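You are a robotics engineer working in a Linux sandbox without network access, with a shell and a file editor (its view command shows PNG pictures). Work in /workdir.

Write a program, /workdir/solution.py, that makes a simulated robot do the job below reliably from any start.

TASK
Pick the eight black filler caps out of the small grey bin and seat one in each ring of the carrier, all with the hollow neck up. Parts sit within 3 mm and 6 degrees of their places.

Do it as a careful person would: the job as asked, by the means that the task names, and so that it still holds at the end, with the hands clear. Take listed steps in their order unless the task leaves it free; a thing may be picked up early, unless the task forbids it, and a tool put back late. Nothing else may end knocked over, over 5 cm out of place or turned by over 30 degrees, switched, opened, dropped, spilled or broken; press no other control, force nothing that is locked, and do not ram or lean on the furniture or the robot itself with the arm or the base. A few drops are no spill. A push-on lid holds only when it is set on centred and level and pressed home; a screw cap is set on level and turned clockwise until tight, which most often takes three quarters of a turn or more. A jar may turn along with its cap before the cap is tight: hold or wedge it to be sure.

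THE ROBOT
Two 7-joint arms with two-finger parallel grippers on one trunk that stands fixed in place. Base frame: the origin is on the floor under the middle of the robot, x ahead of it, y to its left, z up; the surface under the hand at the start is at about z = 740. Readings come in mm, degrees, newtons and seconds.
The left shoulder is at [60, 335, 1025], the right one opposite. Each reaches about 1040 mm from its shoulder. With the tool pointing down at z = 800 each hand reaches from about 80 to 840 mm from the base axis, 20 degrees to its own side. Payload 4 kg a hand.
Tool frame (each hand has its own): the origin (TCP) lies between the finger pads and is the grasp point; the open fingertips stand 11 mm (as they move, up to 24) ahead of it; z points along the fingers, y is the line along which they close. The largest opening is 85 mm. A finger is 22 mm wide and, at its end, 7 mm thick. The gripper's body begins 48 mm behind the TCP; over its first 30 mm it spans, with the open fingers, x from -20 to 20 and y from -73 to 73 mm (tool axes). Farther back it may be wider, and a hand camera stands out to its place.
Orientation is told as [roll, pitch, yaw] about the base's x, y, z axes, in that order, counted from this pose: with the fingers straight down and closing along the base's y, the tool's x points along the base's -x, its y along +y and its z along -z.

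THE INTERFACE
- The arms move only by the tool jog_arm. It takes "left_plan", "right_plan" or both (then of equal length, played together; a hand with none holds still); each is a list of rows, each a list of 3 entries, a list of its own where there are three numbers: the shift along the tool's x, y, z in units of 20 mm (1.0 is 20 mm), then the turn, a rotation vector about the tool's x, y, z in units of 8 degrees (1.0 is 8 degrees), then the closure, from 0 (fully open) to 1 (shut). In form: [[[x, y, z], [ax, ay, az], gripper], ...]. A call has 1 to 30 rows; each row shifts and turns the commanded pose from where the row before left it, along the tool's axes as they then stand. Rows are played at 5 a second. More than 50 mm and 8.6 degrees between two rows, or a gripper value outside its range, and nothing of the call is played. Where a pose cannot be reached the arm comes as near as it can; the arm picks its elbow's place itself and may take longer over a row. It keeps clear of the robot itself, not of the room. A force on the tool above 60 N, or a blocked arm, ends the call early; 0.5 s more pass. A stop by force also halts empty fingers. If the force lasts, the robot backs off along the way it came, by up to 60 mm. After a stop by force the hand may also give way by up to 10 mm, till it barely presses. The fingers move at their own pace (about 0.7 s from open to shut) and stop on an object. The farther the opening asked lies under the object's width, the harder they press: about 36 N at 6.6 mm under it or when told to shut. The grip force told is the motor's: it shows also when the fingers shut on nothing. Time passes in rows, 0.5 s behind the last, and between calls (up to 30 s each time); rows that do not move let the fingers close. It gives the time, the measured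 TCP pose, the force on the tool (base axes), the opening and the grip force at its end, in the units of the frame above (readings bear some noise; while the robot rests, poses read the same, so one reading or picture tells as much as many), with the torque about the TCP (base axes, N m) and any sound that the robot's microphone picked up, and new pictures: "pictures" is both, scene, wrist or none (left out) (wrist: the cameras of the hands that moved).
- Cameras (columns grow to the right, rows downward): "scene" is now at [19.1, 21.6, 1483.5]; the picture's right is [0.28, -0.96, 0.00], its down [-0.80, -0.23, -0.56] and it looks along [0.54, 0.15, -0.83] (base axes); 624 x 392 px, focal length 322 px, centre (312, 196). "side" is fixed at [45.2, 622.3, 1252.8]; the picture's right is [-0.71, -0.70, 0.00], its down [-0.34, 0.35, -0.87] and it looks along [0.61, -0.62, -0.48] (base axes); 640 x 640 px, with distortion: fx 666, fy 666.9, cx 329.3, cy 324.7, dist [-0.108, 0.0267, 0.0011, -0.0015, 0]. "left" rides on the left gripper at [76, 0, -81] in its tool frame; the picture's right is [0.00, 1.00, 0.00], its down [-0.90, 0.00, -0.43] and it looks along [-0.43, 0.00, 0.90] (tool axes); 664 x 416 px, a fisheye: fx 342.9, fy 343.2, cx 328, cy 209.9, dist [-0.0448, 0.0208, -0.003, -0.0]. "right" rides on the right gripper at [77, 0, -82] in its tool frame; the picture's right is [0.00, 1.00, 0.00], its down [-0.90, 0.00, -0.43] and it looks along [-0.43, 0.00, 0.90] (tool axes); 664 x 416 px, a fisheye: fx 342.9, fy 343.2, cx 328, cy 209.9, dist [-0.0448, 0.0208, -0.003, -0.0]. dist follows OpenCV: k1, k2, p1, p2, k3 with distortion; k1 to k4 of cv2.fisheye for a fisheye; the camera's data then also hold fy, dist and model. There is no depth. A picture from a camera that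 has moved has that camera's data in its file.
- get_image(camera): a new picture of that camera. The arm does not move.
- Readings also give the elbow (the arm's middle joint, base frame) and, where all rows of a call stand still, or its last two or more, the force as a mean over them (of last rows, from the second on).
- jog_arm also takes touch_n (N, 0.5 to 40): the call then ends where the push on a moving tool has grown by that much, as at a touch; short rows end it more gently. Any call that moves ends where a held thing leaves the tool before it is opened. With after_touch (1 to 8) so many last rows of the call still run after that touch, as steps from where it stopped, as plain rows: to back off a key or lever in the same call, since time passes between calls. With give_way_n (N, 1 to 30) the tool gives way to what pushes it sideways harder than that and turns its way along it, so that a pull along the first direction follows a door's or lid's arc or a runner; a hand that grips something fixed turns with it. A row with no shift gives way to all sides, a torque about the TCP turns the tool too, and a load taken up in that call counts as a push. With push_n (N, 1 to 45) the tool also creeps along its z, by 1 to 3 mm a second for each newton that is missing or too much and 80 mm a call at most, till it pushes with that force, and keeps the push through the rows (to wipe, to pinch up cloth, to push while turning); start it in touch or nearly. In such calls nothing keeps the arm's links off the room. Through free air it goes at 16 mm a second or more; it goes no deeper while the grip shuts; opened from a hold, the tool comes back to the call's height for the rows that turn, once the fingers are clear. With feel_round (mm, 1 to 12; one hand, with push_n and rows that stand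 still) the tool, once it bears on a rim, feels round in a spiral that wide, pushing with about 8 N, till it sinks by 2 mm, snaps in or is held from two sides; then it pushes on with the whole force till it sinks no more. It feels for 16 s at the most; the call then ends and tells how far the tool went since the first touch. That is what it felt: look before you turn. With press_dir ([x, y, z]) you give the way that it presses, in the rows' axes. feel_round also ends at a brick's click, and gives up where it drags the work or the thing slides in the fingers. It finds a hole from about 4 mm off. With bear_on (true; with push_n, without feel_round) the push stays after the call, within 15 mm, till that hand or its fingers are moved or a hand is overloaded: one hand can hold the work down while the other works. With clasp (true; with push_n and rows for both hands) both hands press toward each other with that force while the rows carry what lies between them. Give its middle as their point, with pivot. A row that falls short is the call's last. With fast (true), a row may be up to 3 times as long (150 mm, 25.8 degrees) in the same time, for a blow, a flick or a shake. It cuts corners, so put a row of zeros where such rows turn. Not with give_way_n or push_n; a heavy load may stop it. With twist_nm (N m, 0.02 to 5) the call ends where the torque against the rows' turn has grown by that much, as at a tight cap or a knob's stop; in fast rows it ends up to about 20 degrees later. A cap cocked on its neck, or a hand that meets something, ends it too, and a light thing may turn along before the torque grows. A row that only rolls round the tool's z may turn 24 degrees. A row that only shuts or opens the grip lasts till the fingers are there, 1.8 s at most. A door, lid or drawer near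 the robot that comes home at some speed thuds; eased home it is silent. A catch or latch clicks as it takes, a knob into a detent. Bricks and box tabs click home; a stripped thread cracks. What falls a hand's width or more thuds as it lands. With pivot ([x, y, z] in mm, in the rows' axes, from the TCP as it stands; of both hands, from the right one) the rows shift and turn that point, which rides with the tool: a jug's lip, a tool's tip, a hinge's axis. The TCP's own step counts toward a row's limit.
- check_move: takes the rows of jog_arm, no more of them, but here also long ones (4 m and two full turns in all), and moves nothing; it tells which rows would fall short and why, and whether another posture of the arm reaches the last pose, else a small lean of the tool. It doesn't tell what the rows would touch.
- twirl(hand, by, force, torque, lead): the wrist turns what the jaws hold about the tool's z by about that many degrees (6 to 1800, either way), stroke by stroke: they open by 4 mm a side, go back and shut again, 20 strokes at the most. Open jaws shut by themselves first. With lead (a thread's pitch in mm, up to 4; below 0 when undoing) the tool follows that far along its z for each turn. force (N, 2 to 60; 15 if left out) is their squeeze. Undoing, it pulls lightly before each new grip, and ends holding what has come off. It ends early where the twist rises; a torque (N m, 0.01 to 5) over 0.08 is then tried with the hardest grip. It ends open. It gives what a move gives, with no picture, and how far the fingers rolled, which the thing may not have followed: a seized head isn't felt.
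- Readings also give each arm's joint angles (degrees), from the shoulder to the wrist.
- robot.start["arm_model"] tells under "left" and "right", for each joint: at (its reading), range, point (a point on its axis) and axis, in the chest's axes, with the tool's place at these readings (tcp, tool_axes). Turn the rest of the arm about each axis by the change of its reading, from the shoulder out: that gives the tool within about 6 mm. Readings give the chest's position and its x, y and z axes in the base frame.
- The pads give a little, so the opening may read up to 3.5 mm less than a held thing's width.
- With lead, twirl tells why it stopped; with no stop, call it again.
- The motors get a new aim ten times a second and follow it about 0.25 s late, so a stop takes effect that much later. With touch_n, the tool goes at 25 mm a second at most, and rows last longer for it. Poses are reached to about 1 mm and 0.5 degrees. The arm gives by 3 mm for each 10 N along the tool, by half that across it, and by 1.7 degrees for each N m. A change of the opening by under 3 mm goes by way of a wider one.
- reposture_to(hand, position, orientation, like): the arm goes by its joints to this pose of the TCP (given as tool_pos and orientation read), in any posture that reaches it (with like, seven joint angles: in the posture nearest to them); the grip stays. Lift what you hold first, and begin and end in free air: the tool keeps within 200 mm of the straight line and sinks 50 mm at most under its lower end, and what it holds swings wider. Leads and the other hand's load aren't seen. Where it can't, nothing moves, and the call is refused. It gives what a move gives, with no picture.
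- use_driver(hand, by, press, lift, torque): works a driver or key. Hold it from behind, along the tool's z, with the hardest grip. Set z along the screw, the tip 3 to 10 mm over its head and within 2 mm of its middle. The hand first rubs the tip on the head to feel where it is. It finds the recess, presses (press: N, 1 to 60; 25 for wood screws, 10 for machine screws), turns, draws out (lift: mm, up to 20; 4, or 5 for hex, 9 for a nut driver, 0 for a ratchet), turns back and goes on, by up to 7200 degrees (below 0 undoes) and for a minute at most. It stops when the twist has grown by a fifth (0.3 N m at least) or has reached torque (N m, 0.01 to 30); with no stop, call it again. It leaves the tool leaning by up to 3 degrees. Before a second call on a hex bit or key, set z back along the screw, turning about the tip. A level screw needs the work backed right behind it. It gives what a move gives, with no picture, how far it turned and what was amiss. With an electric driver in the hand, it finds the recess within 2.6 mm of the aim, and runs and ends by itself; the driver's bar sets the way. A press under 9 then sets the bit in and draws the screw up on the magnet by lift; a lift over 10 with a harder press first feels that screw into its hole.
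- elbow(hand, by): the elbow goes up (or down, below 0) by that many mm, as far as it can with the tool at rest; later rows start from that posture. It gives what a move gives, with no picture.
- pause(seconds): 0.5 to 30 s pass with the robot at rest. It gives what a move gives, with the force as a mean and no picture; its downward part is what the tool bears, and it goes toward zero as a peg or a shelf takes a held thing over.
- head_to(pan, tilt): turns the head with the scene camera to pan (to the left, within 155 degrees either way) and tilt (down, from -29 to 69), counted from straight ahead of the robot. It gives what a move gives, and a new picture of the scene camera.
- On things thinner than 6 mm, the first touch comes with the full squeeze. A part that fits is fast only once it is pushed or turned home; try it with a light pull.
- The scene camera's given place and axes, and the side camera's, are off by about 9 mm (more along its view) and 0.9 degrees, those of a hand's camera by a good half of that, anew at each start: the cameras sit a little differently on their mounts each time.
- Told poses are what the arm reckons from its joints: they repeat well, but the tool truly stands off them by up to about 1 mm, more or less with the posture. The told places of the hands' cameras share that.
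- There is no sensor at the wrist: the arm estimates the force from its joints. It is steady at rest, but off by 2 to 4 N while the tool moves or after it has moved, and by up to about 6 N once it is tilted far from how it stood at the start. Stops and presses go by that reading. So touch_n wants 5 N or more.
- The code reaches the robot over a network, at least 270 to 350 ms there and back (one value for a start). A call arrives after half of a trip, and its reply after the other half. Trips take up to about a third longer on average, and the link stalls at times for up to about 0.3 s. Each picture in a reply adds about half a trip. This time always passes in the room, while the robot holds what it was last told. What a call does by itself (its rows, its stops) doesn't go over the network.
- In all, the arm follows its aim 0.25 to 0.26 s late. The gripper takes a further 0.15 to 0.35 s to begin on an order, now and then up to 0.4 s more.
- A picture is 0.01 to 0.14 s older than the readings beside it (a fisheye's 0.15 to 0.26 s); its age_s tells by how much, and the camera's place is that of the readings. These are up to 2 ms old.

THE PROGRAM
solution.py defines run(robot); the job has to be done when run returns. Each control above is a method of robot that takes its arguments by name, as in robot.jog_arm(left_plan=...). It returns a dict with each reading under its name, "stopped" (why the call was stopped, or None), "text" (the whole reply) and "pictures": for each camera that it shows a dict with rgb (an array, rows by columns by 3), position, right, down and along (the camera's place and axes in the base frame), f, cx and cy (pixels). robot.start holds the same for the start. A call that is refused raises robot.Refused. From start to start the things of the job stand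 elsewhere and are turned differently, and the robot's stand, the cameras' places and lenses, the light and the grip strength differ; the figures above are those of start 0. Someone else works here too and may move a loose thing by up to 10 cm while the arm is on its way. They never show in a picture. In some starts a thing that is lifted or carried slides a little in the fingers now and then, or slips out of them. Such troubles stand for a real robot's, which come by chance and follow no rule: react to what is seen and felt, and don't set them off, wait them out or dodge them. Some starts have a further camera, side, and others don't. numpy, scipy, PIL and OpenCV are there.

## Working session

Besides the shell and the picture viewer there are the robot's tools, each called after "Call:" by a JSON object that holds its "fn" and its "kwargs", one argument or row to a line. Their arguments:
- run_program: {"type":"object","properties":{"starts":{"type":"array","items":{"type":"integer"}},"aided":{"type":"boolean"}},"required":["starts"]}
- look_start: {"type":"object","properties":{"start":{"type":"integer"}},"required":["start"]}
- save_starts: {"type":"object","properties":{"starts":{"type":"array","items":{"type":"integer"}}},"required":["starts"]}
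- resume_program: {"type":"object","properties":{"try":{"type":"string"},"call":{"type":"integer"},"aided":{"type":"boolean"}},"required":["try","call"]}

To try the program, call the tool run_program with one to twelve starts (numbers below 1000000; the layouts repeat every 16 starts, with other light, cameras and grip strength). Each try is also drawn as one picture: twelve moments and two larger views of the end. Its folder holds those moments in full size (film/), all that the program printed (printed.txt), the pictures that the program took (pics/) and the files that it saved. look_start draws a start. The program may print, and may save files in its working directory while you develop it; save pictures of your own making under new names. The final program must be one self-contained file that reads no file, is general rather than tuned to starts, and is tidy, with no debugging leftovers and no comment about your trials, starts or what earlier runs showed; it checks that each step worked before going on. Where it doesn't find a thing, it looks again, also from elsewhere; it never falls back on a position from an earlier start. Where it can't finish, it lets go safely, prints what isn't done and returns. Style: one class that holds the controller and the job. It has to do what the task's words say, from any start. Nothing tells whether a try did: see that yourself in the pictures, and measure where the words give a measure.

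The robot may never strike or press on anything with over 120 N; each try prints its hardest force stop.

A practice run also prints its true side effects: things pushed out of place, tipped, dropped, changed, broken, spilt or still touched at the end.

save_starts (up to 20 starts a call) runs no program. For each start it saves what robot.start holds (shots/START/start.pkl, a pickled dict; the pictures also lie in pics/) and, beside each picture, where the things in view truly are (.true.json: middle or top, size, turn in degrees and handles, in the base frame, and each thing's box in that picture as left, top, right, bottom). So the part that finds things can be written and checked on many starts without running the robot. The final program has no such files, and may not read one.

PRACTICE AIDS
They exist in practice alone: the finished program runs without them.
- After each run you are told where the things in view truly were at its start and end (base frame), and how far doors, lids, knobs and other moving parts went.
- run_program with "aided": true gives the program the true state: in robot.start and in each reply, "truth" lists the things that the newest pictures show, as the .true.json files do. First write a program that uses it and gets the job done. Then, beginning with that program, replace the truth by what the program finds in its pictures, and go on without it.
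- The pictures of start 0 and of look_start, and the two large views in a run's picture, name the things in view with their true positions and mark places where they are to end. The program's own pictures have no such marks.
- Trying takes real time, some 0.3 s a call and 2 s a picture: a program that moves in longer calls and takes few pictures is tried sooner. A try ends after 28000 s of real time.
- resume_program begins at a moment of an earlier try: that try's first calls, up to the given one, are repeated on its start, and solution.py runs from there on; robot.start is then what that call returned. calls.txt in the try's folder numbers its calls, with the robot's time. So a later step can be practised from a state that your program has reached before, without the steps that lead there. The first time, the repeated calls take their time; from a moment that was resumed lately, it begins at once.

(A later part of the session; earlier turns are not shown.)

```bash
cd /workdir && ls -la . src dev runs shots && cat src/p1_base.py
```

```text
.:
total 44
drwxr-xr-x  9 agent agent 4096 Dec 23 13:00 .
drwxr-xr-x 22 root  root  4096 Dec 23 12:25 ..
drwxr-xr-x  2 agent agent 4096 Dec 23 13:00 dev
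drwxr-xr-x  2 agent agent 4096 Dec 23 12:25 pics
drwxr-xr-x 18 agent agent 4096 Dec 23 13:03 runs
drwxr-xr-x 18 agent agent 4096 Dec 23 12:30 shots
-rw-r--r--  1 agent agent 6188 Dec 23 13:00 solution.py
drwxr-xr-x  2 agent agent 4096 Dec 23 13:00 src
drwxr-xr-x  3 agent agent 4096 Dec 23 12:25 start0
drwxr-xr-x  2 agent agent 4096 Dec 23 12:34 v

dev:
total 64
drwxr-xr-x 2 agent agent 4096 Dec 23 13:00 .
drwxr-xr-x 9 agent agent 4096 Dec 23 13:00 ..
-rw-r--r-- 1 agent agent 5153 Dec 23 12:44 base.py
-rw-r--r-- 1 agent agent  292 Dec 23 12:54 cams0.pkl
-rw-r--r-- 1 agent agent 1035 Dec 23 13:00 collect.py
-rw-r--r-- 1 agent agent 2973 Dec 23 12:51 fit1.py
-rw-r--r-- 1 agent agent 1976 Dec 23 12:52 fit2.py
-rw-r--r-- 1 agent agent  545 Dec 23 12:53 fit3.py
-rw-r--r-- 1 agent agent 2523 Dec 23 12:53 fit4.py
-rw-r--r-- 1 agent agent 1576 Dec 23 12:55 iktest.py
-rw-r--r-- 1 agent agent 1593 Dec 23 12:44 start0.py
-rw-r--r-- 1 agent agent 4351 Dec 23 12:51 vis.py
-rw-r--r-- 1 agent agent  508 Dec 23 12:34 viz.py
-rw-r--r-- 1 agent agent  308 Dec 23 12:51 x_car.pkl

runs:
total 72
drwxr-xr-x 18 agent agent 4096 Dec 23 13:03 .
drwxr-xr-x  9 agent agent 4096 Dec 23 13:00 ..
drwxr-xr-x  4 agent agent 4096 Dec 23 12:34 002_start0
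drwxr-xr-x  4 agent agent 4096 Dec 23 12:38 003_start0
drwxr-xr-x  4 agent agent 4096 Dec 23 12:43 004_start0
drwxr-xr-x  4 agent agent 4096 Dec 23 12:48 005_start0
drwxr-xr-x  4 agent agent 4096 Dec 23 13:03 006_start1
drwxr-xr-x  4 agent agent 4096 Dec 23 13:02 006_start12
drwxr-xr-x  4 agent agent 4096 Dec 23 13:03 006_start13
drwxr-xr-x  4 agent agent 4096 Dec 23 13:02 006_start14
drwxr-xr-x  4 agent agent 4096 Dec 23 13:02 006_start15
drwxr-xr-x  4 agent agent 4096 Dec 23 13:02 006_start19
drwxr-xr-x  4 agent agent 4096 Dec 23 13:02 006_start2
drwxr-xr-x  4 agent agent 4096 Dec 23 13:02 006_start26
drwxr-xr-x  4 agent agent 4096 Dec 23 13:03 006_start5
drwxr-xr-x  4 agent agent 4096 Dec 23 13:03 006_start6
drwxr-xr-x  4 agent agent 4096 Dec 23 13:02 006_start7
drwxr-xr-x  4 agent agent 4096 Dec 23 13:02 006_start9

shots:
total 72
drwxr-xr-x 18 agent agent 4096 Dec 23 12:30 .
drwxr-xr-x  9 agent agent 4096 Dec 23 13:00 ..
drwxr-xr-x  3 agent agent 4096 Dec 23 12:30 0
drwxr-xr-x  3 agent agent 4096 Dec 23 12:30 1
drwxr-xr-x  3 agent agent 4096 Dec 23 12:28 10
drwxr-xr-x  3 agent agent 4096 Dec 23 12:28 11
drwxr-xr-x  3 agent agent 4096 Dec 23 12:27 12
drwxr-xr-x  3 agent agent 4096 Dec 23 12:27 13
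drwxr-xr-x  3 agent agent 4096 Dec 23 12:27 14
drwxr-xr-x  3 agent agent 4096 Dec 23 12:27 15
drwxr-xr-x  3 agent agent 4096 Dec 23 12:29 2
drwxr-xr-x  3 agent agent 4096 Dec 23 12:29 3
drwxr-xr-x  3 agent agent 4096 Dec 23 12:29 4
drwxr-xr-x  3 agent agent 4096 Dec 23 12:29 5
drwxr-xr-x  3 agent agent 4096 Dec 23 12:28 6
drwxr-xr-x  3 agent agent 4096 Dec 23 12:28 7
drwxr-xr-x  3 agent agent 4096 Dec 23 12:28 8
drwxr-xr-x  3 agent agent 4096 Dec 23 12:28 9

src:
total 28
drwxr-xr-x 2 agent agent  4096 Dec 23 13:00 .
drwxr-xr-x 9 agent agent  4096 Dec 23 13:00 ..
-rw-r--r-- 1 agent agent 19901 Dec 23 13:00 p1_base.py
"""Seat eight filler caps, neck up, in the rings of a carrier.

The hand cameras are calibrated on the finger pads and on the things in view.
Carrier, bin and caps are found by fitting their outlines to the pictures.
A cap that lies neck up is taken by the neck. Any other is taken by the flange
or the rib and turned over by passing it to the other hand.

Lengths are in mm, angles in degrees, and poses are 4 x 4 matrices.
"""

import warnings
from types import SimpleNamespace

import cv2
import numpy as np
from scipy import ndimage
from scipy.spatial.transform import Rotation

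HANDS = ("left", "right")
OTHER = {"left": "right", "right": "left"}
SIDE = {"left": 1.0, "right": -1.0}
POINTING_DOWN = np.diag([-1.0, 1.0, -1.0, 1.0])
FULL_OPENING = 85.0
ROUGH_TABLE_Z = 740.0
TRAVEL_HEIGHT = 145.0  # of the TCP over the table

# A cap's frame: origin in its middle, z toward the neck's mouth, x along the rib.
CAP_END = 17.5
FLANGE_R, FLANGE_LOW, FLANGE_HIGH = 26.9, -8.6, -3.5
NECK_R, MOUTH_R = 19.1, 15.6
RIB_HALF = 3.0
RIB_LEAN = 18.4  # of a cap that rests on its rib and its flange's edge
SIDE_LEAN = 113.0  # of a cap that rests on its flange's and its neck's edge

# The carrier's frame: origin under its middle, x along the rows.
RINGS = np.array([(x, y) for y in (-64.0, 64.0) for x in (-120.0, -40.0, 40.0, 120.0)])
RING_R, RING_WALL_R, LEDGE_R = 33.4, 29.2, 23.7
RING_LOW, LEDGE_Z, RING_HIGH = 48.8, 53.7, 63.0

BIN_HALF, BIN_HIGH, BIN_WALL, BIN_FLOOR = 150.0, 60.0, 3.0, 5.0

# The part of the table that is mapped, as cells.
CELL = 3.0
MAP_X, MAP_Y = np.arange(200.0, 1100.0, CELL), np.arange(-810.0, 810.0, CELL)


# --- Poses -------------------------------------------------------------------

def unit(v):
    return v / np.maximum(np.linalg.norm(v, axis=-1, keepdims=True), 1e-9)


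def shift(x=0.0, y=0.0, z=0.0):
    """Translations; the arguments may be arrays."""
    offset = np.stack(np.broadcast_arrays(x, y, z), -1)
    pose = np.tile(np.eye(4), offset.shape[:-1] + (1, 1))
    pose[..., :3, 3] = offset
    return pose


def turn(x=0.0, y=0.0, z=0.0):
    """Rotations by rotation vectors; the arguments may be arrays."""
    vector = np.stack(np.broadcast_arrays(x, y, z), -1)
    pose = np.tile(np.eye(4), vector.shape[:-1] + (1, 1))
    matrices = Rotation.from_rotvec(vector.reshape(-1, 3), degrees=True).as_matrix()
    pose[..., :3, :3] = matrices.reshape(vector.shape + (3,))
    return pose


def turn_between(a, b):
    """The rotation vector, in the axes of a, that turns pose a into pose b."""
    return Rotation.from_matrix(a[:3, :3].T @ b[:3, :3]).as_rotvec(degrees=True)


def to_world(pose, points):
    return points @ np.swapaxes(pose[..., :3, :3], -1, -2) + pose[..., None, :3, 3]


def to_local(pose, points):
    return (points - pose[:3, 3]) @ pose[:3, :3]


def distance(a, b):
    return np.linalg.norm(a[..., :3, 3] - b[..., :3, 3], axis=-1)


def axis_angle(a, b):
    """The angle between the z axes of two poses."""
    return np.degrees(np.arccos(np.clip((a[..., :3, 2] * b[..., :3, 2]).sum(-1), -1, 1)))


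def combinations(*values):
    return [grid.ravel() for grid in np.meshgrid(*values, indexing="ij")]


def straight_path(start, goal, step=45.0, long_way=False):
    """Poses from start (left out) to goal; long_way rolls the other way round."""
    end_z = start[:3, :3].T @ goal[:3, 2]
    swing = unit(np.cross([0.0, 0.0, 1.0], end_z)) * axis_angle(start, goal)
    roll = turn_between(start @ turn(*swing), goal)[2]
    if long_way:
        roll -= 360.0 * np.sign(roll)
    count = max(1.0, distance(start, goal) / step, np.hypot(np.linalg.norm(swing), roll) / 8.2)
    part = np.linspace(0.0, 1.0, int(np.ceil(count)) + 1)[1:]
    path = start @ turn(*np.outer(swing, part)) @ turn(z=roll * part)
    path[:, :3, 3] = start[:3, 3] + np.outer(part, goal[:3, 3] - start[:3, 3])
    return path


# --- The arms ----------------------------------------------------------------

def arm_model(start, hand):
    """An arm's joint axes and tool pose in the base frame, at the start's angles."""
    model = start["arm_model"][hand]
    chest = shift(*start["chest position"])
    chest[:3, :3] = np.transpose(start["chest axes"])
    tool = shift(*model["tcp"])
    tool[:3, :3] = Rotation.from_matrix(np.transpose(model["tool_axes"])).as_matrix()
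    axes = unit(np.array(model["axis"]) @ chest[:3, :3].T)
    return SimpleNamespace(
        at=np.array(model["at"]), limits=np.array(model["range"]), tool=chest @ tool,
        points=to_world(chest, np.array(model["point"])), axes=axes,
        crosses=[np.cross(np.eye(3), axis) for axis in axes])


def forward(arm, angles):
    """Tool poses, joint places and joint axes for rows of joint angles."""
    change = np.radians(angles - arm.at)[..., None, None]
    link = np.tile(np.eye(4), (len(angles), 1, 1))
    points, axes = [], []
    for i, cross in enumerate(arm.crosses):
        points.append(link[:, :3, :3] @ arm.points[i] + link[:, :3, 3])
        axes.append(link[:, :3, :3] @ arm.axes[i])
        link[:, :3, :3] = link[:, :3, :3] @ (
            np.eye(3) + np.sin(change[:, i]) * cross + (1 - np.cos(change[:, i])) * (cross @ cross))
        link[:, :3, 3] = points[-1] - link[:, :3, :3] @ arm.points[i]
    return link @ arm.tool, np.stack(points, 1), np.stack(axes, 1)


def inverse(arm, goals, angles, rounds, elbow_up=False):
    """Joint angles for tool poses by least joint motion, and what is left short."""
    for _ in range(rounds):
        tools, points, axes = forward(arm, angles)
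        twist = Rotation.from_matrix(goals[:, :3, :3] @ np.swapaxes(tools[:, :3, :3], 1, 2))
        error = np.hstack([(goals - tools)[:, :3, 3] / 300, twist.as_rotvec()])
        columns = np.concatenate([np.cross(axes, tools[:, None, :3, 3] - points) / 300, axes], 2)
        if elbow_up:
            columns[:, 2] = 0
        normal = np.swapaxes(columns, 1, 2) @ columns + 1e-3 * np.eye(6)
        step = (columns @ np.linalg.solve(normal, error[..., None]))[..., 0]
        angles = angles + np.degrees(step / np.maximum(1, 2 * np.abs(step).max(1, keepdims=True)))
    return angles, 300 * np.linalg.norm(error, axis=1)


def joint_room(arm, angles):
    """How far the joint nearest to an end of its range is from it."""
    return np.minimum(angles - arm.limits[:, 0], arm.limits[:, 1] - angles).min(-1)


def postures(arm, goals):
    """Elbow-up joint angles for tool poses, and their joint room (-99: out of reach)."""
    length = np.linalg.norm(arm.tool[:3, 3] - arm.points[5])
    wrist = goals[:, :3, 3] - length * goals[:, :3, 2] - arm.points[1]
    angles = np.tile([0.0, 45.0, 0.0, 75.0, 0.0, 65.0, 0.0], (len(goals), 1))
    angles[:, 0] = np.degrees(np.arctan2(wrist[:, 1], wrist[:, 0])) * arm.axes[0, 2]
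    tools = forward(arm, angles)[0]
    across = goals[:, :3, 0]
    angles[:, 6] = (np.sign(arm.axes[6] @ arm.tool[:3, 2]) * np.degrees(np.arctan2(
        (across * tools[:, :3, 1]).sum(1), (across * tools[:, :3, 0]).sum(1))))
    angles, short = inverse(arm, goals, angles, 14, elbow_up=True)
    angles = (angles + 180) % 360 - 180
    return angles, np.where(short < 1.0, joint_room(arm, angles), -99.0)


# --- Shapes ------------------------------------------------------------------
# A shape is made of upright tubes (x, y, low z, high z, inner r, outer r) and of
# boxes (low corner, high corner). Its edges are rows of a point and a tangent.

def shape(tubes=(), boxes=(), edges=(), flanks=(), mouth=None):
    return SimpleNamespace(tubes=list(tubes), boxes=np.array(boxes, float).reshape(-1, 2, 3),
                           edges=list(edges), flanks=flanks, mouth=mouth)


def circle(x, y, z, radius, count, first=0.0, last=360.0):
    angle = np.radians(first + (last - first) * (np.arange(count) + 0.5) / count)
    cos, sin = np.cos(angle), np.sin(angle)
    return np.stack([x + radius * cos, y + radius * sin, z + 0 * cos, -sin, cos, 0 * cos], 1)


def segment(start, end, count):
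    start, end = np.array(start, float), np.array(end, float)
    part = (np.arange(count)[:, None] + 0.5) / count
    return np.hstack([start + part * (end - start), np.tile(unit(end - start), (count, 1))])


def cap_shape():
    rims = [(FLANGE_LOW, FLANGE_R), (FLANGE_HIGH, FLANGE_R), (15.0, NECK_R), (CAP_END, 17.4)]
    return shape(
        tubes=[(0, 0, FLANGE_LOW, FLANGE_HIGH, 0, FLANGE_R), (0, 0, FLANGE_HIGH, 3, 0, 18.2),
               (0, 0, 3, 15, 0, NECK_R), (0, 0, 15, CAP_END, 0, 17.4)],
        edges=[circle(0, 0, z, radius, 48) for z, radius in rims],
        flanks=[(FLANGE_LOW, FLANGE_HIGH, FLANGE_R, 2), (4, 14, NECK_R, 4)],
        mouth=circle(0, 0, CAP_END, MOUTH_R, 32))


def carrier_shape():
    tubes, edges = [], []
    rims = [(RING_LOW, RING_R), (RING_LOW, LEDGE_R), (LEDGE_Z, LEDGE_R),
            (RING_HIGH, RING_WALL_R), (RING_HIGH, RING_R)]
    for x, y in RINGS:
        gap = 90 * np.sign(y)
        tubes += [(x, y, RING_LOW, LEDGE_Z, LEDGE_R, RING_R),
                  (x, y, LEDGE_Z, RING_HIGH, RING_WALL_R, RING_R)]
        edges += [circle(x, y, z, radius, 24, gap + 48, gap + 312) for z, radius in rims]
    arms = [((x - 11, -33, 46), (x + 11, 33, 57)) for x in RINGS[:4, 0]]
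    return shape(tubes, arms, edges)


def bin_shape():
    outer, inner, boxes, edges = BIN_HALF, BIN_HALF - BIN_WALL, [], []
    for low, high in ((-outer, -inner), (inner, outer)):
        boxes += [((low, -outer, 0), (high, outer, BIN_HIGH)),
                  ((-outer, low, 0), (outer, high, BIN_HIGH))]
    for side in (-outer, outer):
        edges += [segment((side, 15 - outer, BIN_HIGH), (side, outer - 15, BIN_HIGH), 40),
                  segment((15 - outer, side, BIN_HIGH), (outer - 15, side, BIN_HIGH), 40)]
    return shape(boxes=boxes + [((-outer, -outer, 0), (outer, outer, BIN_FLOOR))], edges=edges)


def fingertip(opening):
    """How far the fingertips stand ahead of the TCP: they swing on links."""
    return 11.0 + 0.93 * (np.sqrt(57.1 ** 2 - (opening / 2 - 4.9) ** 2) - 43.0)


def gripper_shape(opening):
    """Pads, their backs and the knuckles, then the links and the body."""
    tip, boxes = fingertip(opening), []
    for half, inner, outer, near, far in ((11, 0, 6.5, 0, 38), (7.5, 6.5, 13.5, 6, 42),
                                          (14, 0, 33, 41, 58)):
        inner, outer = opening / 2 + inner, opening / 2 + outer
        boxes += [((-half, inner, tip - far), (half, outer, tip - near)),
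                  ((-half, -outer, tip - far), (half, -inner, tip - near))]
    return shape([(0, 0, -150, -78, 0, 42)], boxes + [((-20, -73, -90), (20, 73, tip - 56))])


def pads_shape(opening):
    tip, edges = fingertip(opening), []
    for y in (-opening / 2, opening / 2):
        edges += [segment((-6, y, tip), (6, y, tip), 12),
                  segment((-11, y, tip - 5), (-11, y, tip - 33), 20)]
    return shape(boxes=gripper_shape(opening).boxes[:2], edges=edges)


def hand_spheres(opening):
    """Spheres (x, y, z, radius) in the tool frame that outline the hand and its camera."""
    spheres = []
    for low, high in gripper_shape(opening).boxes:
        for x, y in zip(*combinations((low[0], high[0]), (low[1], high[1]))):
            spheres += [(x, y, z, 0) for z in np.linspace(low[2], high[2], 7)]
        for x in (low[0], high[0]):
            count = int((high[1] - low[1]) / 7) + 2
            spheres += [(x, y, high[2], 0) for y in np.linspace(low[1], high[1], count)[1:-1]]
    spheres += [(0, 0, z, 48) for z in range(-100, -320, -35)]
    spheres += [(80, 0, -92, 32), (50, 0, -115, 25), (-50, 0, -115, 30),
                (52, -25, -165, 30), (52, 25, -165, 30)]
    return np.array(spheres, float)


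CAP, CARRIER, BIN = cap_shape(), carrier_shape(), bin_shape()
CARRIER_BASE = shape(boxes=[((-165, -100, 0), (165, 100, 6)), ((-150, -20, 6), (150, 20, 46))])
CAP_BULK = shape([(0, 0, -CAP_END, FLANGE_LOW, 0, 21)] + CAP.tubes)


def thing(form, pose):
    return SimpleNamespace(form=form, pose=pose)


def gap_to(form, pose, points):
    """The signed distance from points to a shape."""
    local = to_local(pose, points)
    gap = np.full(points.shape[:-1], np.inf)
    for x, y, low, high, inner, outer in form.tubes:
        radius = np.hypot(local[..., 0] - x, local[..., 1] - y)
        across = np.maximum(radius - outer, inner - radius) if inner else radius - outer
        along = np.maximum(low - local[..., 2], local[..., 2] - high)
        gap = np.minimum(gap, np.hypot(np.maximum(across, 0), np.maximum(along, 0))
                         + np.minimum(np.maximum(across, along), 0))
    for low, high in form.boxes:
        out = np.maximum(low - local, local - high)
        gap = np.minimum(gap, np.linalg.norm(np.maximum(out, 0), axis=-1)
                         + np.minimum(out.max(-1), 0))
    return gap


def sight_meets(form, pose, eye, points, limit=np.inf, grow=0.0):
    """Which lines of sight meet a shape; with limit=1, only before they reach the points."""
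    eye = to_local(pose, eye)
    sight = to_local(pose, points) - eye
    sight[np.abs(sight) < 1e-6] = 1e-6
    met = np.zeros(len(sight), bool)
    for x, y, low, high, inner, outer in form.tubes:
        ends = (np.array([[low - grow], [high + grow]]) - eye[2]) / sight[:, 2]
        enter, leave = np.maximum(ends.min(0), 0), np.minimum(ends.max(0), limit)
        origin = eye[:2] - (x, y)
        a, b = (sight[:, :2] ** 2).sum(1), sight[:, :2] @ origin
        at = np.stack([np.minimum(np.maximum(-b / a, enter), leave), enter, leave])
        radius = np.sqrt(np.abs(a * at * at + 2 * b * at + origin @ origin))
        met |= (enter <= leave) & (radius[0] <= outer + grow) & (radius.max(0) >= inner - grow)
    for low, high in form.boxes:
        first, second = (low - grow - eye) / sight, (high + grow - eye) / sight
        met |= (np.maximum(np.minimum(first, second).max(1), 0)
                <= np.minimum(np.maximum(first, second).min(1), limit))
    return met


def outline(form, pose, eye):
    """Points of a shape's outline as seen from eye, and their normals from dark to light.

    The third result marks the points of a cap's mouth, which lie inside the outline.
    """
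    local_eye, edges = to_local(pose, eye), list(form.edges)
    for low, high, radius, count in form.flanks:
        spread = np.arccos(radius / max(np.hypot(*local_eye[:2]), radius))
        for angle in np.arctan2(local_eye[1], local_eye[0]) + np.array([-spread, spread]):
            x, y = radius * np.cos(angle), radius * np.sin(angle)
            edges.append(segment((x, y, low), (x, y, high), count))
    edges = np.vstack(edges)
    count = len(edges)
    if form.mouth is not None and local_eye[2] - CAP_END > 0.4 * np.linalg.norm(local_eye):
        edges = np.vstack([edges, form.mouth])
    inside = np.arange(len(edges)) >= count
    points = to_world(pose, edges[:, :3])
    normals = unit(np.cross(points - eye, edges[:, 3:] @ pose[:3, :3].T))
    ahead = sight_meets(form, pose, eye, points + 0.3 * normals)
    behind = sight_meets(form, pose, eye, points - 0.3 * normals)
    normals[ahead & ~inside] *= -1
    keep = (ahead != behind) | inside
    return points[keep], normals[keep], inside[keep]


# --- Pictures ----------------------------------------------------------------

def project(view, points):
    """Pixels of points in a fisheye view."""
    local = to_local(view.pose, points)
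    radius = np.maximum(np.hypot(local[..., 0], local[..., 1]), 1e-9)
    angle = np.minimum(np.arctan2(radius, local[..., 2]), 1.6)
    bent = angle * np.polyval(view.lens, angle * angle)
    return local[..., :2] * (bent / radius)[..., None] * view.focal + view.centre


def sights(view, pixels):
    """Points 1 mm from the camera on the lines of sight of pixels."""
    flat = (pixels - view.centre) / view.focal
    angle = bent = np.maximum(np.linalg.norm(flat, axis=-1, keepdims=True), 1e-9)
    for _ in range(5):
        angle = bent / np.polyval(view.lens, angle * angle)
    return to_world(view.pose, np.hstack([flat * np.sin(angle) / bent, np.cos(angle)]))


def sample(image, pixels):
    """An image's values at pixels; 0 outside it."""
    flat = pixels.reshape(-1, 2)
    rows = np.vstack([flat, np.zeros((-len(flat) % 256 + 256, 2))]).astype(np.float32)
    values = cv2.remap(image, rows.reshape(-1, 256, 2), None, cv2.INTER_LINEAR)
    return values.ravel()[:len(flat)].reshape(pixels.shape[:-1])


def coarse_mask(view, test):
    """A picture-sized mask from a test of the line of sight of every fourth pixel."""
    height, width = view.grey.shape
    rows, columns = combinations(np.arange(1.5, height, 4), np.arange(1.5, width, 4))
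    mask = test(sights(view, np.stack([columns, rows], 1))).reshape(len(np.unique(rows)), -1)
    return cv2.resize(mask.astype(np.float32), (width, height))


def nearest_edges(view, image, points, normals, reach):
    """The rising edge across each outline point, within reach pixels.

    Gives its offset in pixels, its contrast, and the pixels per mm along the normal.
    """
    pixels = project(view, points)
    tangents = unit(np.cross(normals, points - view.pose[:3, 3]))
    along = unit(project(view, points + tangents) - pixels)
    across = along[:, ::-1] * (-1, 1)
    scale = ((project(view, points + normals) - pixels) * across).sum(1)
    across *= np.sign(scale)[:, None]
    steps = np.arange(-reach - 1, reach + 1.1, 0.5)
    line = pixels[:, None] + across[:, None] * steps[:, None]
    profile = sum(sample(image, line + side * along[:, None]) for side in (-1, 0, 1)) / 3
    slope, steps = profile[:, 2:] - profile[:, :-2], steps[1:-1]
    best = np.argmax((slope * np.exp(-0.5 * (steps / reach) ** 2))[:, 1:-1], 1) + 1
    before, peak, after = (slope[np.arange(len(best)), best + i] for i in (-1, 0, 1))
    fine = np.clip((before - after) / np.minimum(before - 2 * peak + after, -1e-6), -2, 2) / 4
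    level = profile[np.arange(len(best)), best + 1]
    return steps[best] + fine, peak / (np.abs(level) + 12), np.abs(scale)


def edge_score(view, points, normals, width):
    """How plainly, from 0 to 1, the picture turns from dark to light at outline points."""
    inner = sample(view.grey, project(view, points - width * normals))
    outer = sample(view.grey, project(view, points + width * normals))
    return np.clip((outer - inner) / (outer + inner + 24) / 0.3, -0.5, 1)


def map_points(z):
    return np.stack(np.broadcast_arrays(MAP_X[:, None], MAP_Y, z), -1)


def best_match(layer, pattern, yaws):
    """Slide and turn pattern(x, y) over a map: the best score, x, y and yaw."""
    span = np.arange(-75, 76) * CELL
    grid = np.stack(np.broadcast_arrays(span[:, None], span, 0.0), -1)
    matches = []
    for yaw in yaws:
        local = to_local(turn(z=yaw), grid)
        kernel = pattern(local[..., 0], local[..., 1]).astype(np.float32)
        kernel /= np.where(kernel > 0, (kernel > 0).sum(), (kernel < 0).sum())
        score = cv2.filter2D(layer.astype(np.float32), -1, kernel.astype(np.float32),
                             borderType=cv2.BORDER_CONSTANT)
        i, j = np.unravel_index(score.argmax(), score.shape)
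        matches.append((score[i, j], MAP_X[i], MAP_Y[j], yaw))
    return max(matches)


def carrier_pattern(x, y):
    """1 on the carrier's rings and arms, -1 on the light ground beside them."""
    radius = np.min([np.hypot(x - ring_x, y - ring_y) for ring_x, ring_y in RINGS], 0)
    from_arm = np.min([np.abs(x - ring_x) for ring_x in RINGS[:4, 0]], 0)
    dark = ((radius > LEDGE_R) & (radius < RING_R) & (np.abs(y) < 88)
            | (from_arm < 9) & (np.abs(y) < 33))
    light = (radius > RING_R + 4) & (radius < RING_R + 14) & ((from_arm > 15) | (np.abs(y) > 64))
    return dark * 1.0 - light


def bin_pattern(x, y):
    """1 just inside the bin's rim, -1 just outside it."""
    out = np.maximum(np.abs(x), np.abs(y)) - BIN_HALF
    return ((out < 0) & (out > -60)) * 1.0 - ((out > 0) & (out < 30))
```

```bash
cd /workdir && cat dev/base.py dev/viz.py dev/vis.py
```

```text
import numpy as np, pickle, time
from scipy.spatial.transform import Rotation as Rot
R0=np.diag([-1.,1.,-1.])
def ori(rpy): return Rot.from_euler('xyz',rpy,degrees=True).as_matrix()@R0
def rpy(R): return Rot.from_matrix(R@R0.T).as_euler('xyz',degrees=True)
class X:
    def __init__(s,robot):
        s.r=robot; s.last=robot.start; s.g={'left':0.,'right':0.}; s.log=[]
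    def pose(s,h): return np.array(s.last[h+'_tool_pos']),ori(s.last[h+'_orientation'])
    def rows(s,h,p,R,g,step=40.,ang=7.5,p0=None,Ra=None):
        if p0 is None: p0,Ra=s.pose(h)
        rv=Rot.from_matrix(Ra.T@R).as_rotvec()
        n=int(max(1,np.ceil(np.linalg.norm(p-p0)/step),np.ceil(np.degrees(np.linalg.norm(rv))/ang)))
        out=[];Rc=Ra
        for i in range(n):
            out.append([(Rc.T@(p-p0)/n/20).tolist(),(np.degrees(rv)/n/8).tolist(),g])
            Rc=Rc@Rot.from_rotvec(rv/n).as_matrix()
        return out
    def move(s,h,p,R,g=None,pic='none',step=40.,hold=0,**k):
        if g is None: g=s.g[h]
        s.g[h]=g
        rows=s.rows(h,np.array(p,float),R,g,step)+[[[0,0,0],[0,0,0],g]]*hold
        while rows:
            part,rows=rows[:30],rows[30:]
            s.last=s.r.jog_arm(**{h+'_plan':part},pictures=pic if not rows else 'none',**k)
        q,Q=s.pose(h)
        print(h,'goal',np.round(p,1),np.round(rpy(R),1),'err',np.round(q-p,1),round(np.degrees(Rot.from_matrix(Q.T@R).magnitude()),2),'q',s.last[h+'_joint angles'],'F',s.last[h+'_force'],'w',s.last[h+'_gripper_width'],s.last[h+'_finger_force'],s.last['stopped'],'t',s.last['t'])
        return s.last
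    def snap(s,h,tag=''):
        r=s.r.get_image(camera=h)
        s.log.append(dict(tag=tag,hand=h,reply=r,last={k:v for k,v in s.last.items() if k!='pictures'}))
        return r
    def save(s):
        pickle.dump(s.log,open('log.pkl','wb'))
CAM=np.array([76.,0,-81]); LOOK=np.array([-.43,0,.903])
def view(target,dist,yaw,pitch):
    R=Rot.from_euler('z',yaw,degrees=True).as_matrix()@Rot.from_euler('y',pitch,degrees=True).as_matrix()@R0
    return np.array(target,float)-R@(CAM+LOOK*dist),R
def skew(a):
    return np.array([[0,-a[2],a[1]],[a[2],0,-a[0]],[-a[1],a[0],0]])
class Kin:
    def __init__(s,start,h):
        m=start['arm_model'][h]; C=np.array(start['chest axes']).T; c=np.array(start['chest position'])
        s.at=np.array(m['at']); s.lim=np.array(m['range'])
        s.pt=np.array(m['point'])@C.T+c; s.ax=np.array(m['axis'])@C.T; s.ax/=np.linalg.norm(s.ax,axis=1)[:,None]
        s.tcp=C@np.array(m['tcp'])+c; s.R=C@np.array(m['tool_axes']).T
    def fk(s,q):
        q=np.atleast_2d(q); n=len(q); R=np.tile(np.eye(3),(n,1,1)); t=np.zeros((n,3)); P=[];A=[]
        d=np.radians(q-s.at)
        for i in range(7):
            P.append(R@s.pt[i]+t); A.append(R@s.ax[i]); K=skew(s.ax[i])
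            Ri=np.eye(3)+np.sin(d[:,i])[:,None,None]*K+(1-np.cos(d[:,i]))[:,None,None]*(K@K)
            R=R@Ri; t=P[-1]-R@s.pt[i]
        return R@s.tcp+t,R@s.R,np.stack(P,1),np.stack(A,1)
    def ik(s,p,R,q0,pref=None,it=60):
        q=np.atleast_2d(np.array(q0,float)).copy()
        for k in range(it):
            pc,Rc,P,A=s.fk(q)
            e=np.concatenate([(p-pc)/300,Rot.from_matrix(R@Rc.transpose(0,2,1)).as_rotvec()],1)
            J=np.concatenate([np.cross(A,pc[:,None]-P)/300,A],2).transpose(0,2,1)
            Ji=J.transpose(0,2,1)@np.linalg.inv(J@J.transpose(0,2,1)+1e-3*np.eye(6))
            g=np.zeros_like(q)
            if k<it-8: g[:,2]=-0.3*np.radians(q[:,2]-(pref or 0))
            dq=(Ji@e[...,None])[...,0]+g-(Ji@(J@g[...,None]))[...,0]
            dq*=np.minimum(1,0.4/np.abs(dq).max(1))[:,None]
            q+=np.degrees(dq); q[:,6]=(q[:,6]+180)%360-180
            q[:,:6]=np.clip(q[:,:6],s.lim[:6,0],s.lim[:6,1])
        return q,np.linalg.norm(e[:,:3],axis=1)*300,np.degrees(np.linalg.norm(e[:,3:],axis=1))
def frame(z,x):
    z=np.array(z,float);z/=np.linalg.norm(z);x=np.array(x,float);x-=z*(x@z);x/=np.linalg.norm(x)
    return np.stack([x,np.cross(z,x),z],1)
def best_q(kin,p,R,pref=0):
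    seeds=[[a,30,0,90,b,c,0] for a in (-30,30) for b,c in ((0,60),(70,70),(-70,70))]
    q,e,a=kin.ik(np.array(p,float),R,seeds,pref)
    m=np.minimum(q-kin.lim[:,0],kin.lim[:,1]-q).min(1)
    cost=e+5*a+np.abs(q[:,4])*.02+np.abs(q[:,2])*.02-np.minimum(m,20)*.1
    i=np.argmin(cost); return q[i],e[i],a[i]
def repo(x,h,p,R,pref=0):
    q,e,a=best_q(Kin(x.r.start if "arm_model" in x.r.start else START0,h),p,R,pref)
    t=x.last['t']
    try: x.last=x.r.reposture_to(hand=h,position=list(map(float,p)),orientation=rpy(R).tolist(),like=q.tolist())
    except x.r.Refused as ex:
        print('REFUSED',h,np.round(p),q.round(),ex); return False
    pp,Q=x.pose(h)
    print('repo',h,np.round(p),'like',q.round(),round(e,1),'got',x.last[h+'_joint angles'],'err',np.round(pp-p,1),round(np.degrees(Rot.from_matrix(Q.T@R).magnitude()),2),'dt',round(x.last['t']-t,1),x.last['stopped'],'elbow',x.last[h+'_elbow'])
    return True
def camview(target,look,xdir,dist):
    look=np.array(look,float);look/=np.linalg.norm(look)
    F=frame(look,xdir); R=F@Rot.from_euler('y',25.46,degrees=True).as_matrix()
    return np.array(target,float)-R@(CAM+LOOK*dist),R
import cv2,numpy as np,pickle
def gam(im,g=0.55): return (255*(im/255.)**g).astype(np.uint8)
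def crop(im,x0,y0,x1,y1,k,g=0.55):
    return cv2.resize(gam(im[y0:y1,x0:x1],g),None,fx=k,fy=k,interpolation=cv2.INTER_CUBIC)
def tile(ims,n):
    h=max(i.shape[0] for i in ims);w=max(i.shape[1] for i in ims)
    ims=[np.pad(i,((0,h-i.shape[0]),(0,w-i.shape[1]),(0,0))) for i in ims]
    while len(ims)%n: ims.append(np.zeros_like(ims[0]))
    return np.vstack([np.hstack(ims[i:i+n]) for i in range(0,len(ims),n)])
import numpy as np, cv2
from types import SimpleNamespace as NS
from scipy.spatial.transform import Rotation
def unit(v):
    v=np.asarray(v,float); return v/np.maximum(np.linalg.norm(v,axis=-1,keepdims=True),1e-9)
def rot(v): return Rotation.from_rotvec(np.radians(v)).as_matrix()
def make_view(pic,hand=None):
    axes=np.stack([pic['right'],pic['down'],pic['along']],1)
    axes=Rotation.from_matrix(axes).as_matrix()
    rgb=np.asarray(pic['rgb'],np.float32)
    return NS(hand=hand,rgb=rgb,grey=cv2.GaussianBlur(rgb.mean(2),(0,0),0.6),told=(np.array(pic['position'],float),axes),eye=np.array(pic['position'],float),axes=axes,
      f=np.array([pic['f'],pic.get('fy',pic['f'])]),c=np.array([pic['cx'],pic['cy']]),dist=pic.get('dist') if pic.get('model')=='fisheye' else None)
def project(v,P):
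    q=(P-v.eye)@v.axes
    if v.dist is None: return q[...,:2]/np.maximum(q[...,2:],1e-3)*v.f+v.c
    r=np.maximum(np.hypot(q[...,0],q[...,1]),1e-9); t=np.minimum(np.arctan2(r,q[...,2]),1.7); s=t*t; k=v.dist
    return q[...,:2]*(t*(1+s*(k[0]+s*(k[1]+s*(k[2]+s*k[3]))))/r)[...,None]*v.f+v.c
def rays(v,uv):
    m=(np.asarray(uv,float)-v.c)/v.f
    if v.dist is None: return unit(np.concatenate([m,np.ones_like(m[...,:1])],-1))@v.axes.T
    r=np.maximum(np.linalg.norm(m,axis=-1),1e-9); t=r.copy(); k=v.dist
    for _ in range(6):
        s=t*t; t=r/(1+s*(k[0]+s*(k[1]+s*(k[2]+s*k[3]))))
    return np.concatenate([m*(np.sin(t)/r)[...,None],np.cos(t)[...,None]],-1)@v.axes.T
def sample(img,uv):
    sh=uv.shape[:-1]; n=int(np.prod(sh)); pad=-n%256
    m=np.concatenate([uv.reshape(-1,2),np.zeros((pad,2))]).astype(np.float32).reshape(-1,256,2)
    o=cv2.remap(img,m,None,cv2.INTER_LINEAR,borderMode=cv2.BORDER_REPLICATE)
    return o.reshape((-1,)+img.shape[2:])[:n].reshape(sh+img.shape[2:])
def hits(shape,eye,P):
    d=unit(P-eye); d=np.where(np.abs(d)<1e-6,1e-6,d); out=np.zeros(len(d),bool)
    for x,y,z0,z1,ri,ro in shape.tubes:
        o=eye[:2]-(x,y); ta,tb=(z0-eye[2])/d[:,2],(z1-eye[2])/d[:,2]; ta,tb=np.minimum(ta,tb),np.maximum(ta,tb)
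        a=d[:,0]**2+d[:,1]**2; b=d[:,:2]@o; c=o@o
        r2=lambda t:a*t*t+2*b*t+c
        out|=(tb>0)&(r2(np.clip(-b/a,ta,tb))<=ro*ro)&(np.maximum(r2(ta),r2(tb))>=ri*ri)
    for lo,hi in shape.boxes:
        a,b=(np.array(lo)-eye)/d,(np.array(hi)-eye)/d
        far=np.maximum(a,b).min(1); out|=(np.minimum(a,b).max(1)<=far)&(far>0)
    return out
def circle(x,y,z,r,a0=0,a1=360,n=48):
    a=np.radians(a0+(a1-a0)*(np.arange(n)+.5)/n); c,s=np.cos(a),np.sin(a)
    return np.stack([x+r*c,y+r*s,z+0*a,-s,c,0*a],1)
def line(a,b,n):
    a,b=np.array(a,float),np.array(b,float); t=(np.arange(n)[:,None]+.5)/n
    return np.hstack([a+t*(b-a),np.tile(unit(b-a),(n,1))])
def edges_of(shape,eye):
    E=[shape.edges]
    for z0,z1,r,n in shape.sides:
        D=np.hypot(*eye[:2]); b=np.arctan2(eye[1],eye[0]); h=np.arccos(min(1,r/max(D,1e-6)))
        for s in (-1,1):
            x,y=r*np.cos(b+s*h),r*np.sin(b+s*h); E.append(line([x,y,z0],[x,y,z1],n))
    return np.vstack(E)
def outline(shape,eye,eps=0.3):
    E=edges_of(shape,eye); P=E[:,:3]; n=unit(np.cross(E[:,3:],P-eye))
    a,b=hits(shape,eye,P+eps*n),hits(shape,eye,P-eps*n)
    k=np.nonzero(a!=b)[0]
    return k,P[k],n[k]*np.where(a[k],-1,1)[:,None]
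def find_edges(v,P,n,reach):
    uv=project(v,P); dn=project(v,P+n*.5)-uv; dt=unit(project(v,P+.5*unit(np.cross(n,P-v.eye)))-uv)
    m=np.stack([-dt[:,1],dt[:,0]],1); s=(m*dn).sum(1)*2; m*=np.sign(s)[:,None]; s=np.abs(s)
    t=np.arange(-reach-1,reach+1.01,.5)
    g=uv[:,None]+m[:,None]*t[None,:,None]
    prof=(sample(v.grey,g+dt[:,None])+sample(v.grey,g)+sample(v.grey,g-dt[:,None]))/3
    gr=prof[:,2:]-prof[:,:-2]; t=t[1:-1]
    i=np.argmax((gr*np.exp(-.5*(t/reach)**2))[:,1:-1],1)+1; r=np.arange(len(i))
    a,b,c=gr[r,i-1],gr[r,i],gr[r,i+1]
    off=t[i]+.25*np.clip((a-c)/np.minimum(a-2*b+c,-1e-6),-2,2)
    h,w=v.grey.shape; ok=(uv[:,0]>4)&(uv[:,0]<w-5)&(uv[:,1]>4)&(uv[:,1]<h-5)
    return uv,m,s,off,b*ok
def gripper(w,grow=0.):
    tip=11+(np.sqrt(57.1**2-(37.6-(85-w)/2)**2)-43)*13/14.1; B=[]
    for x,u0,u1,v0,v1 in ((11,0,7,0,38),(7.5,7,13.5,6,42),(14,0,33,41,58)):
        B+=[((-x,w/2+u0,tip-v1),(x,w/2+u1,tip-v0)),((-x,-w/2-u1,tip-v1),(x,-w/2-u0,tip-v0))]
    B.append(((-20,-73,-90),(20,73,tip-56)))
    return NS(tubes=[],boxes=[(np.array(a)-grow,np.array(b)+grow) for a,b in B])
```

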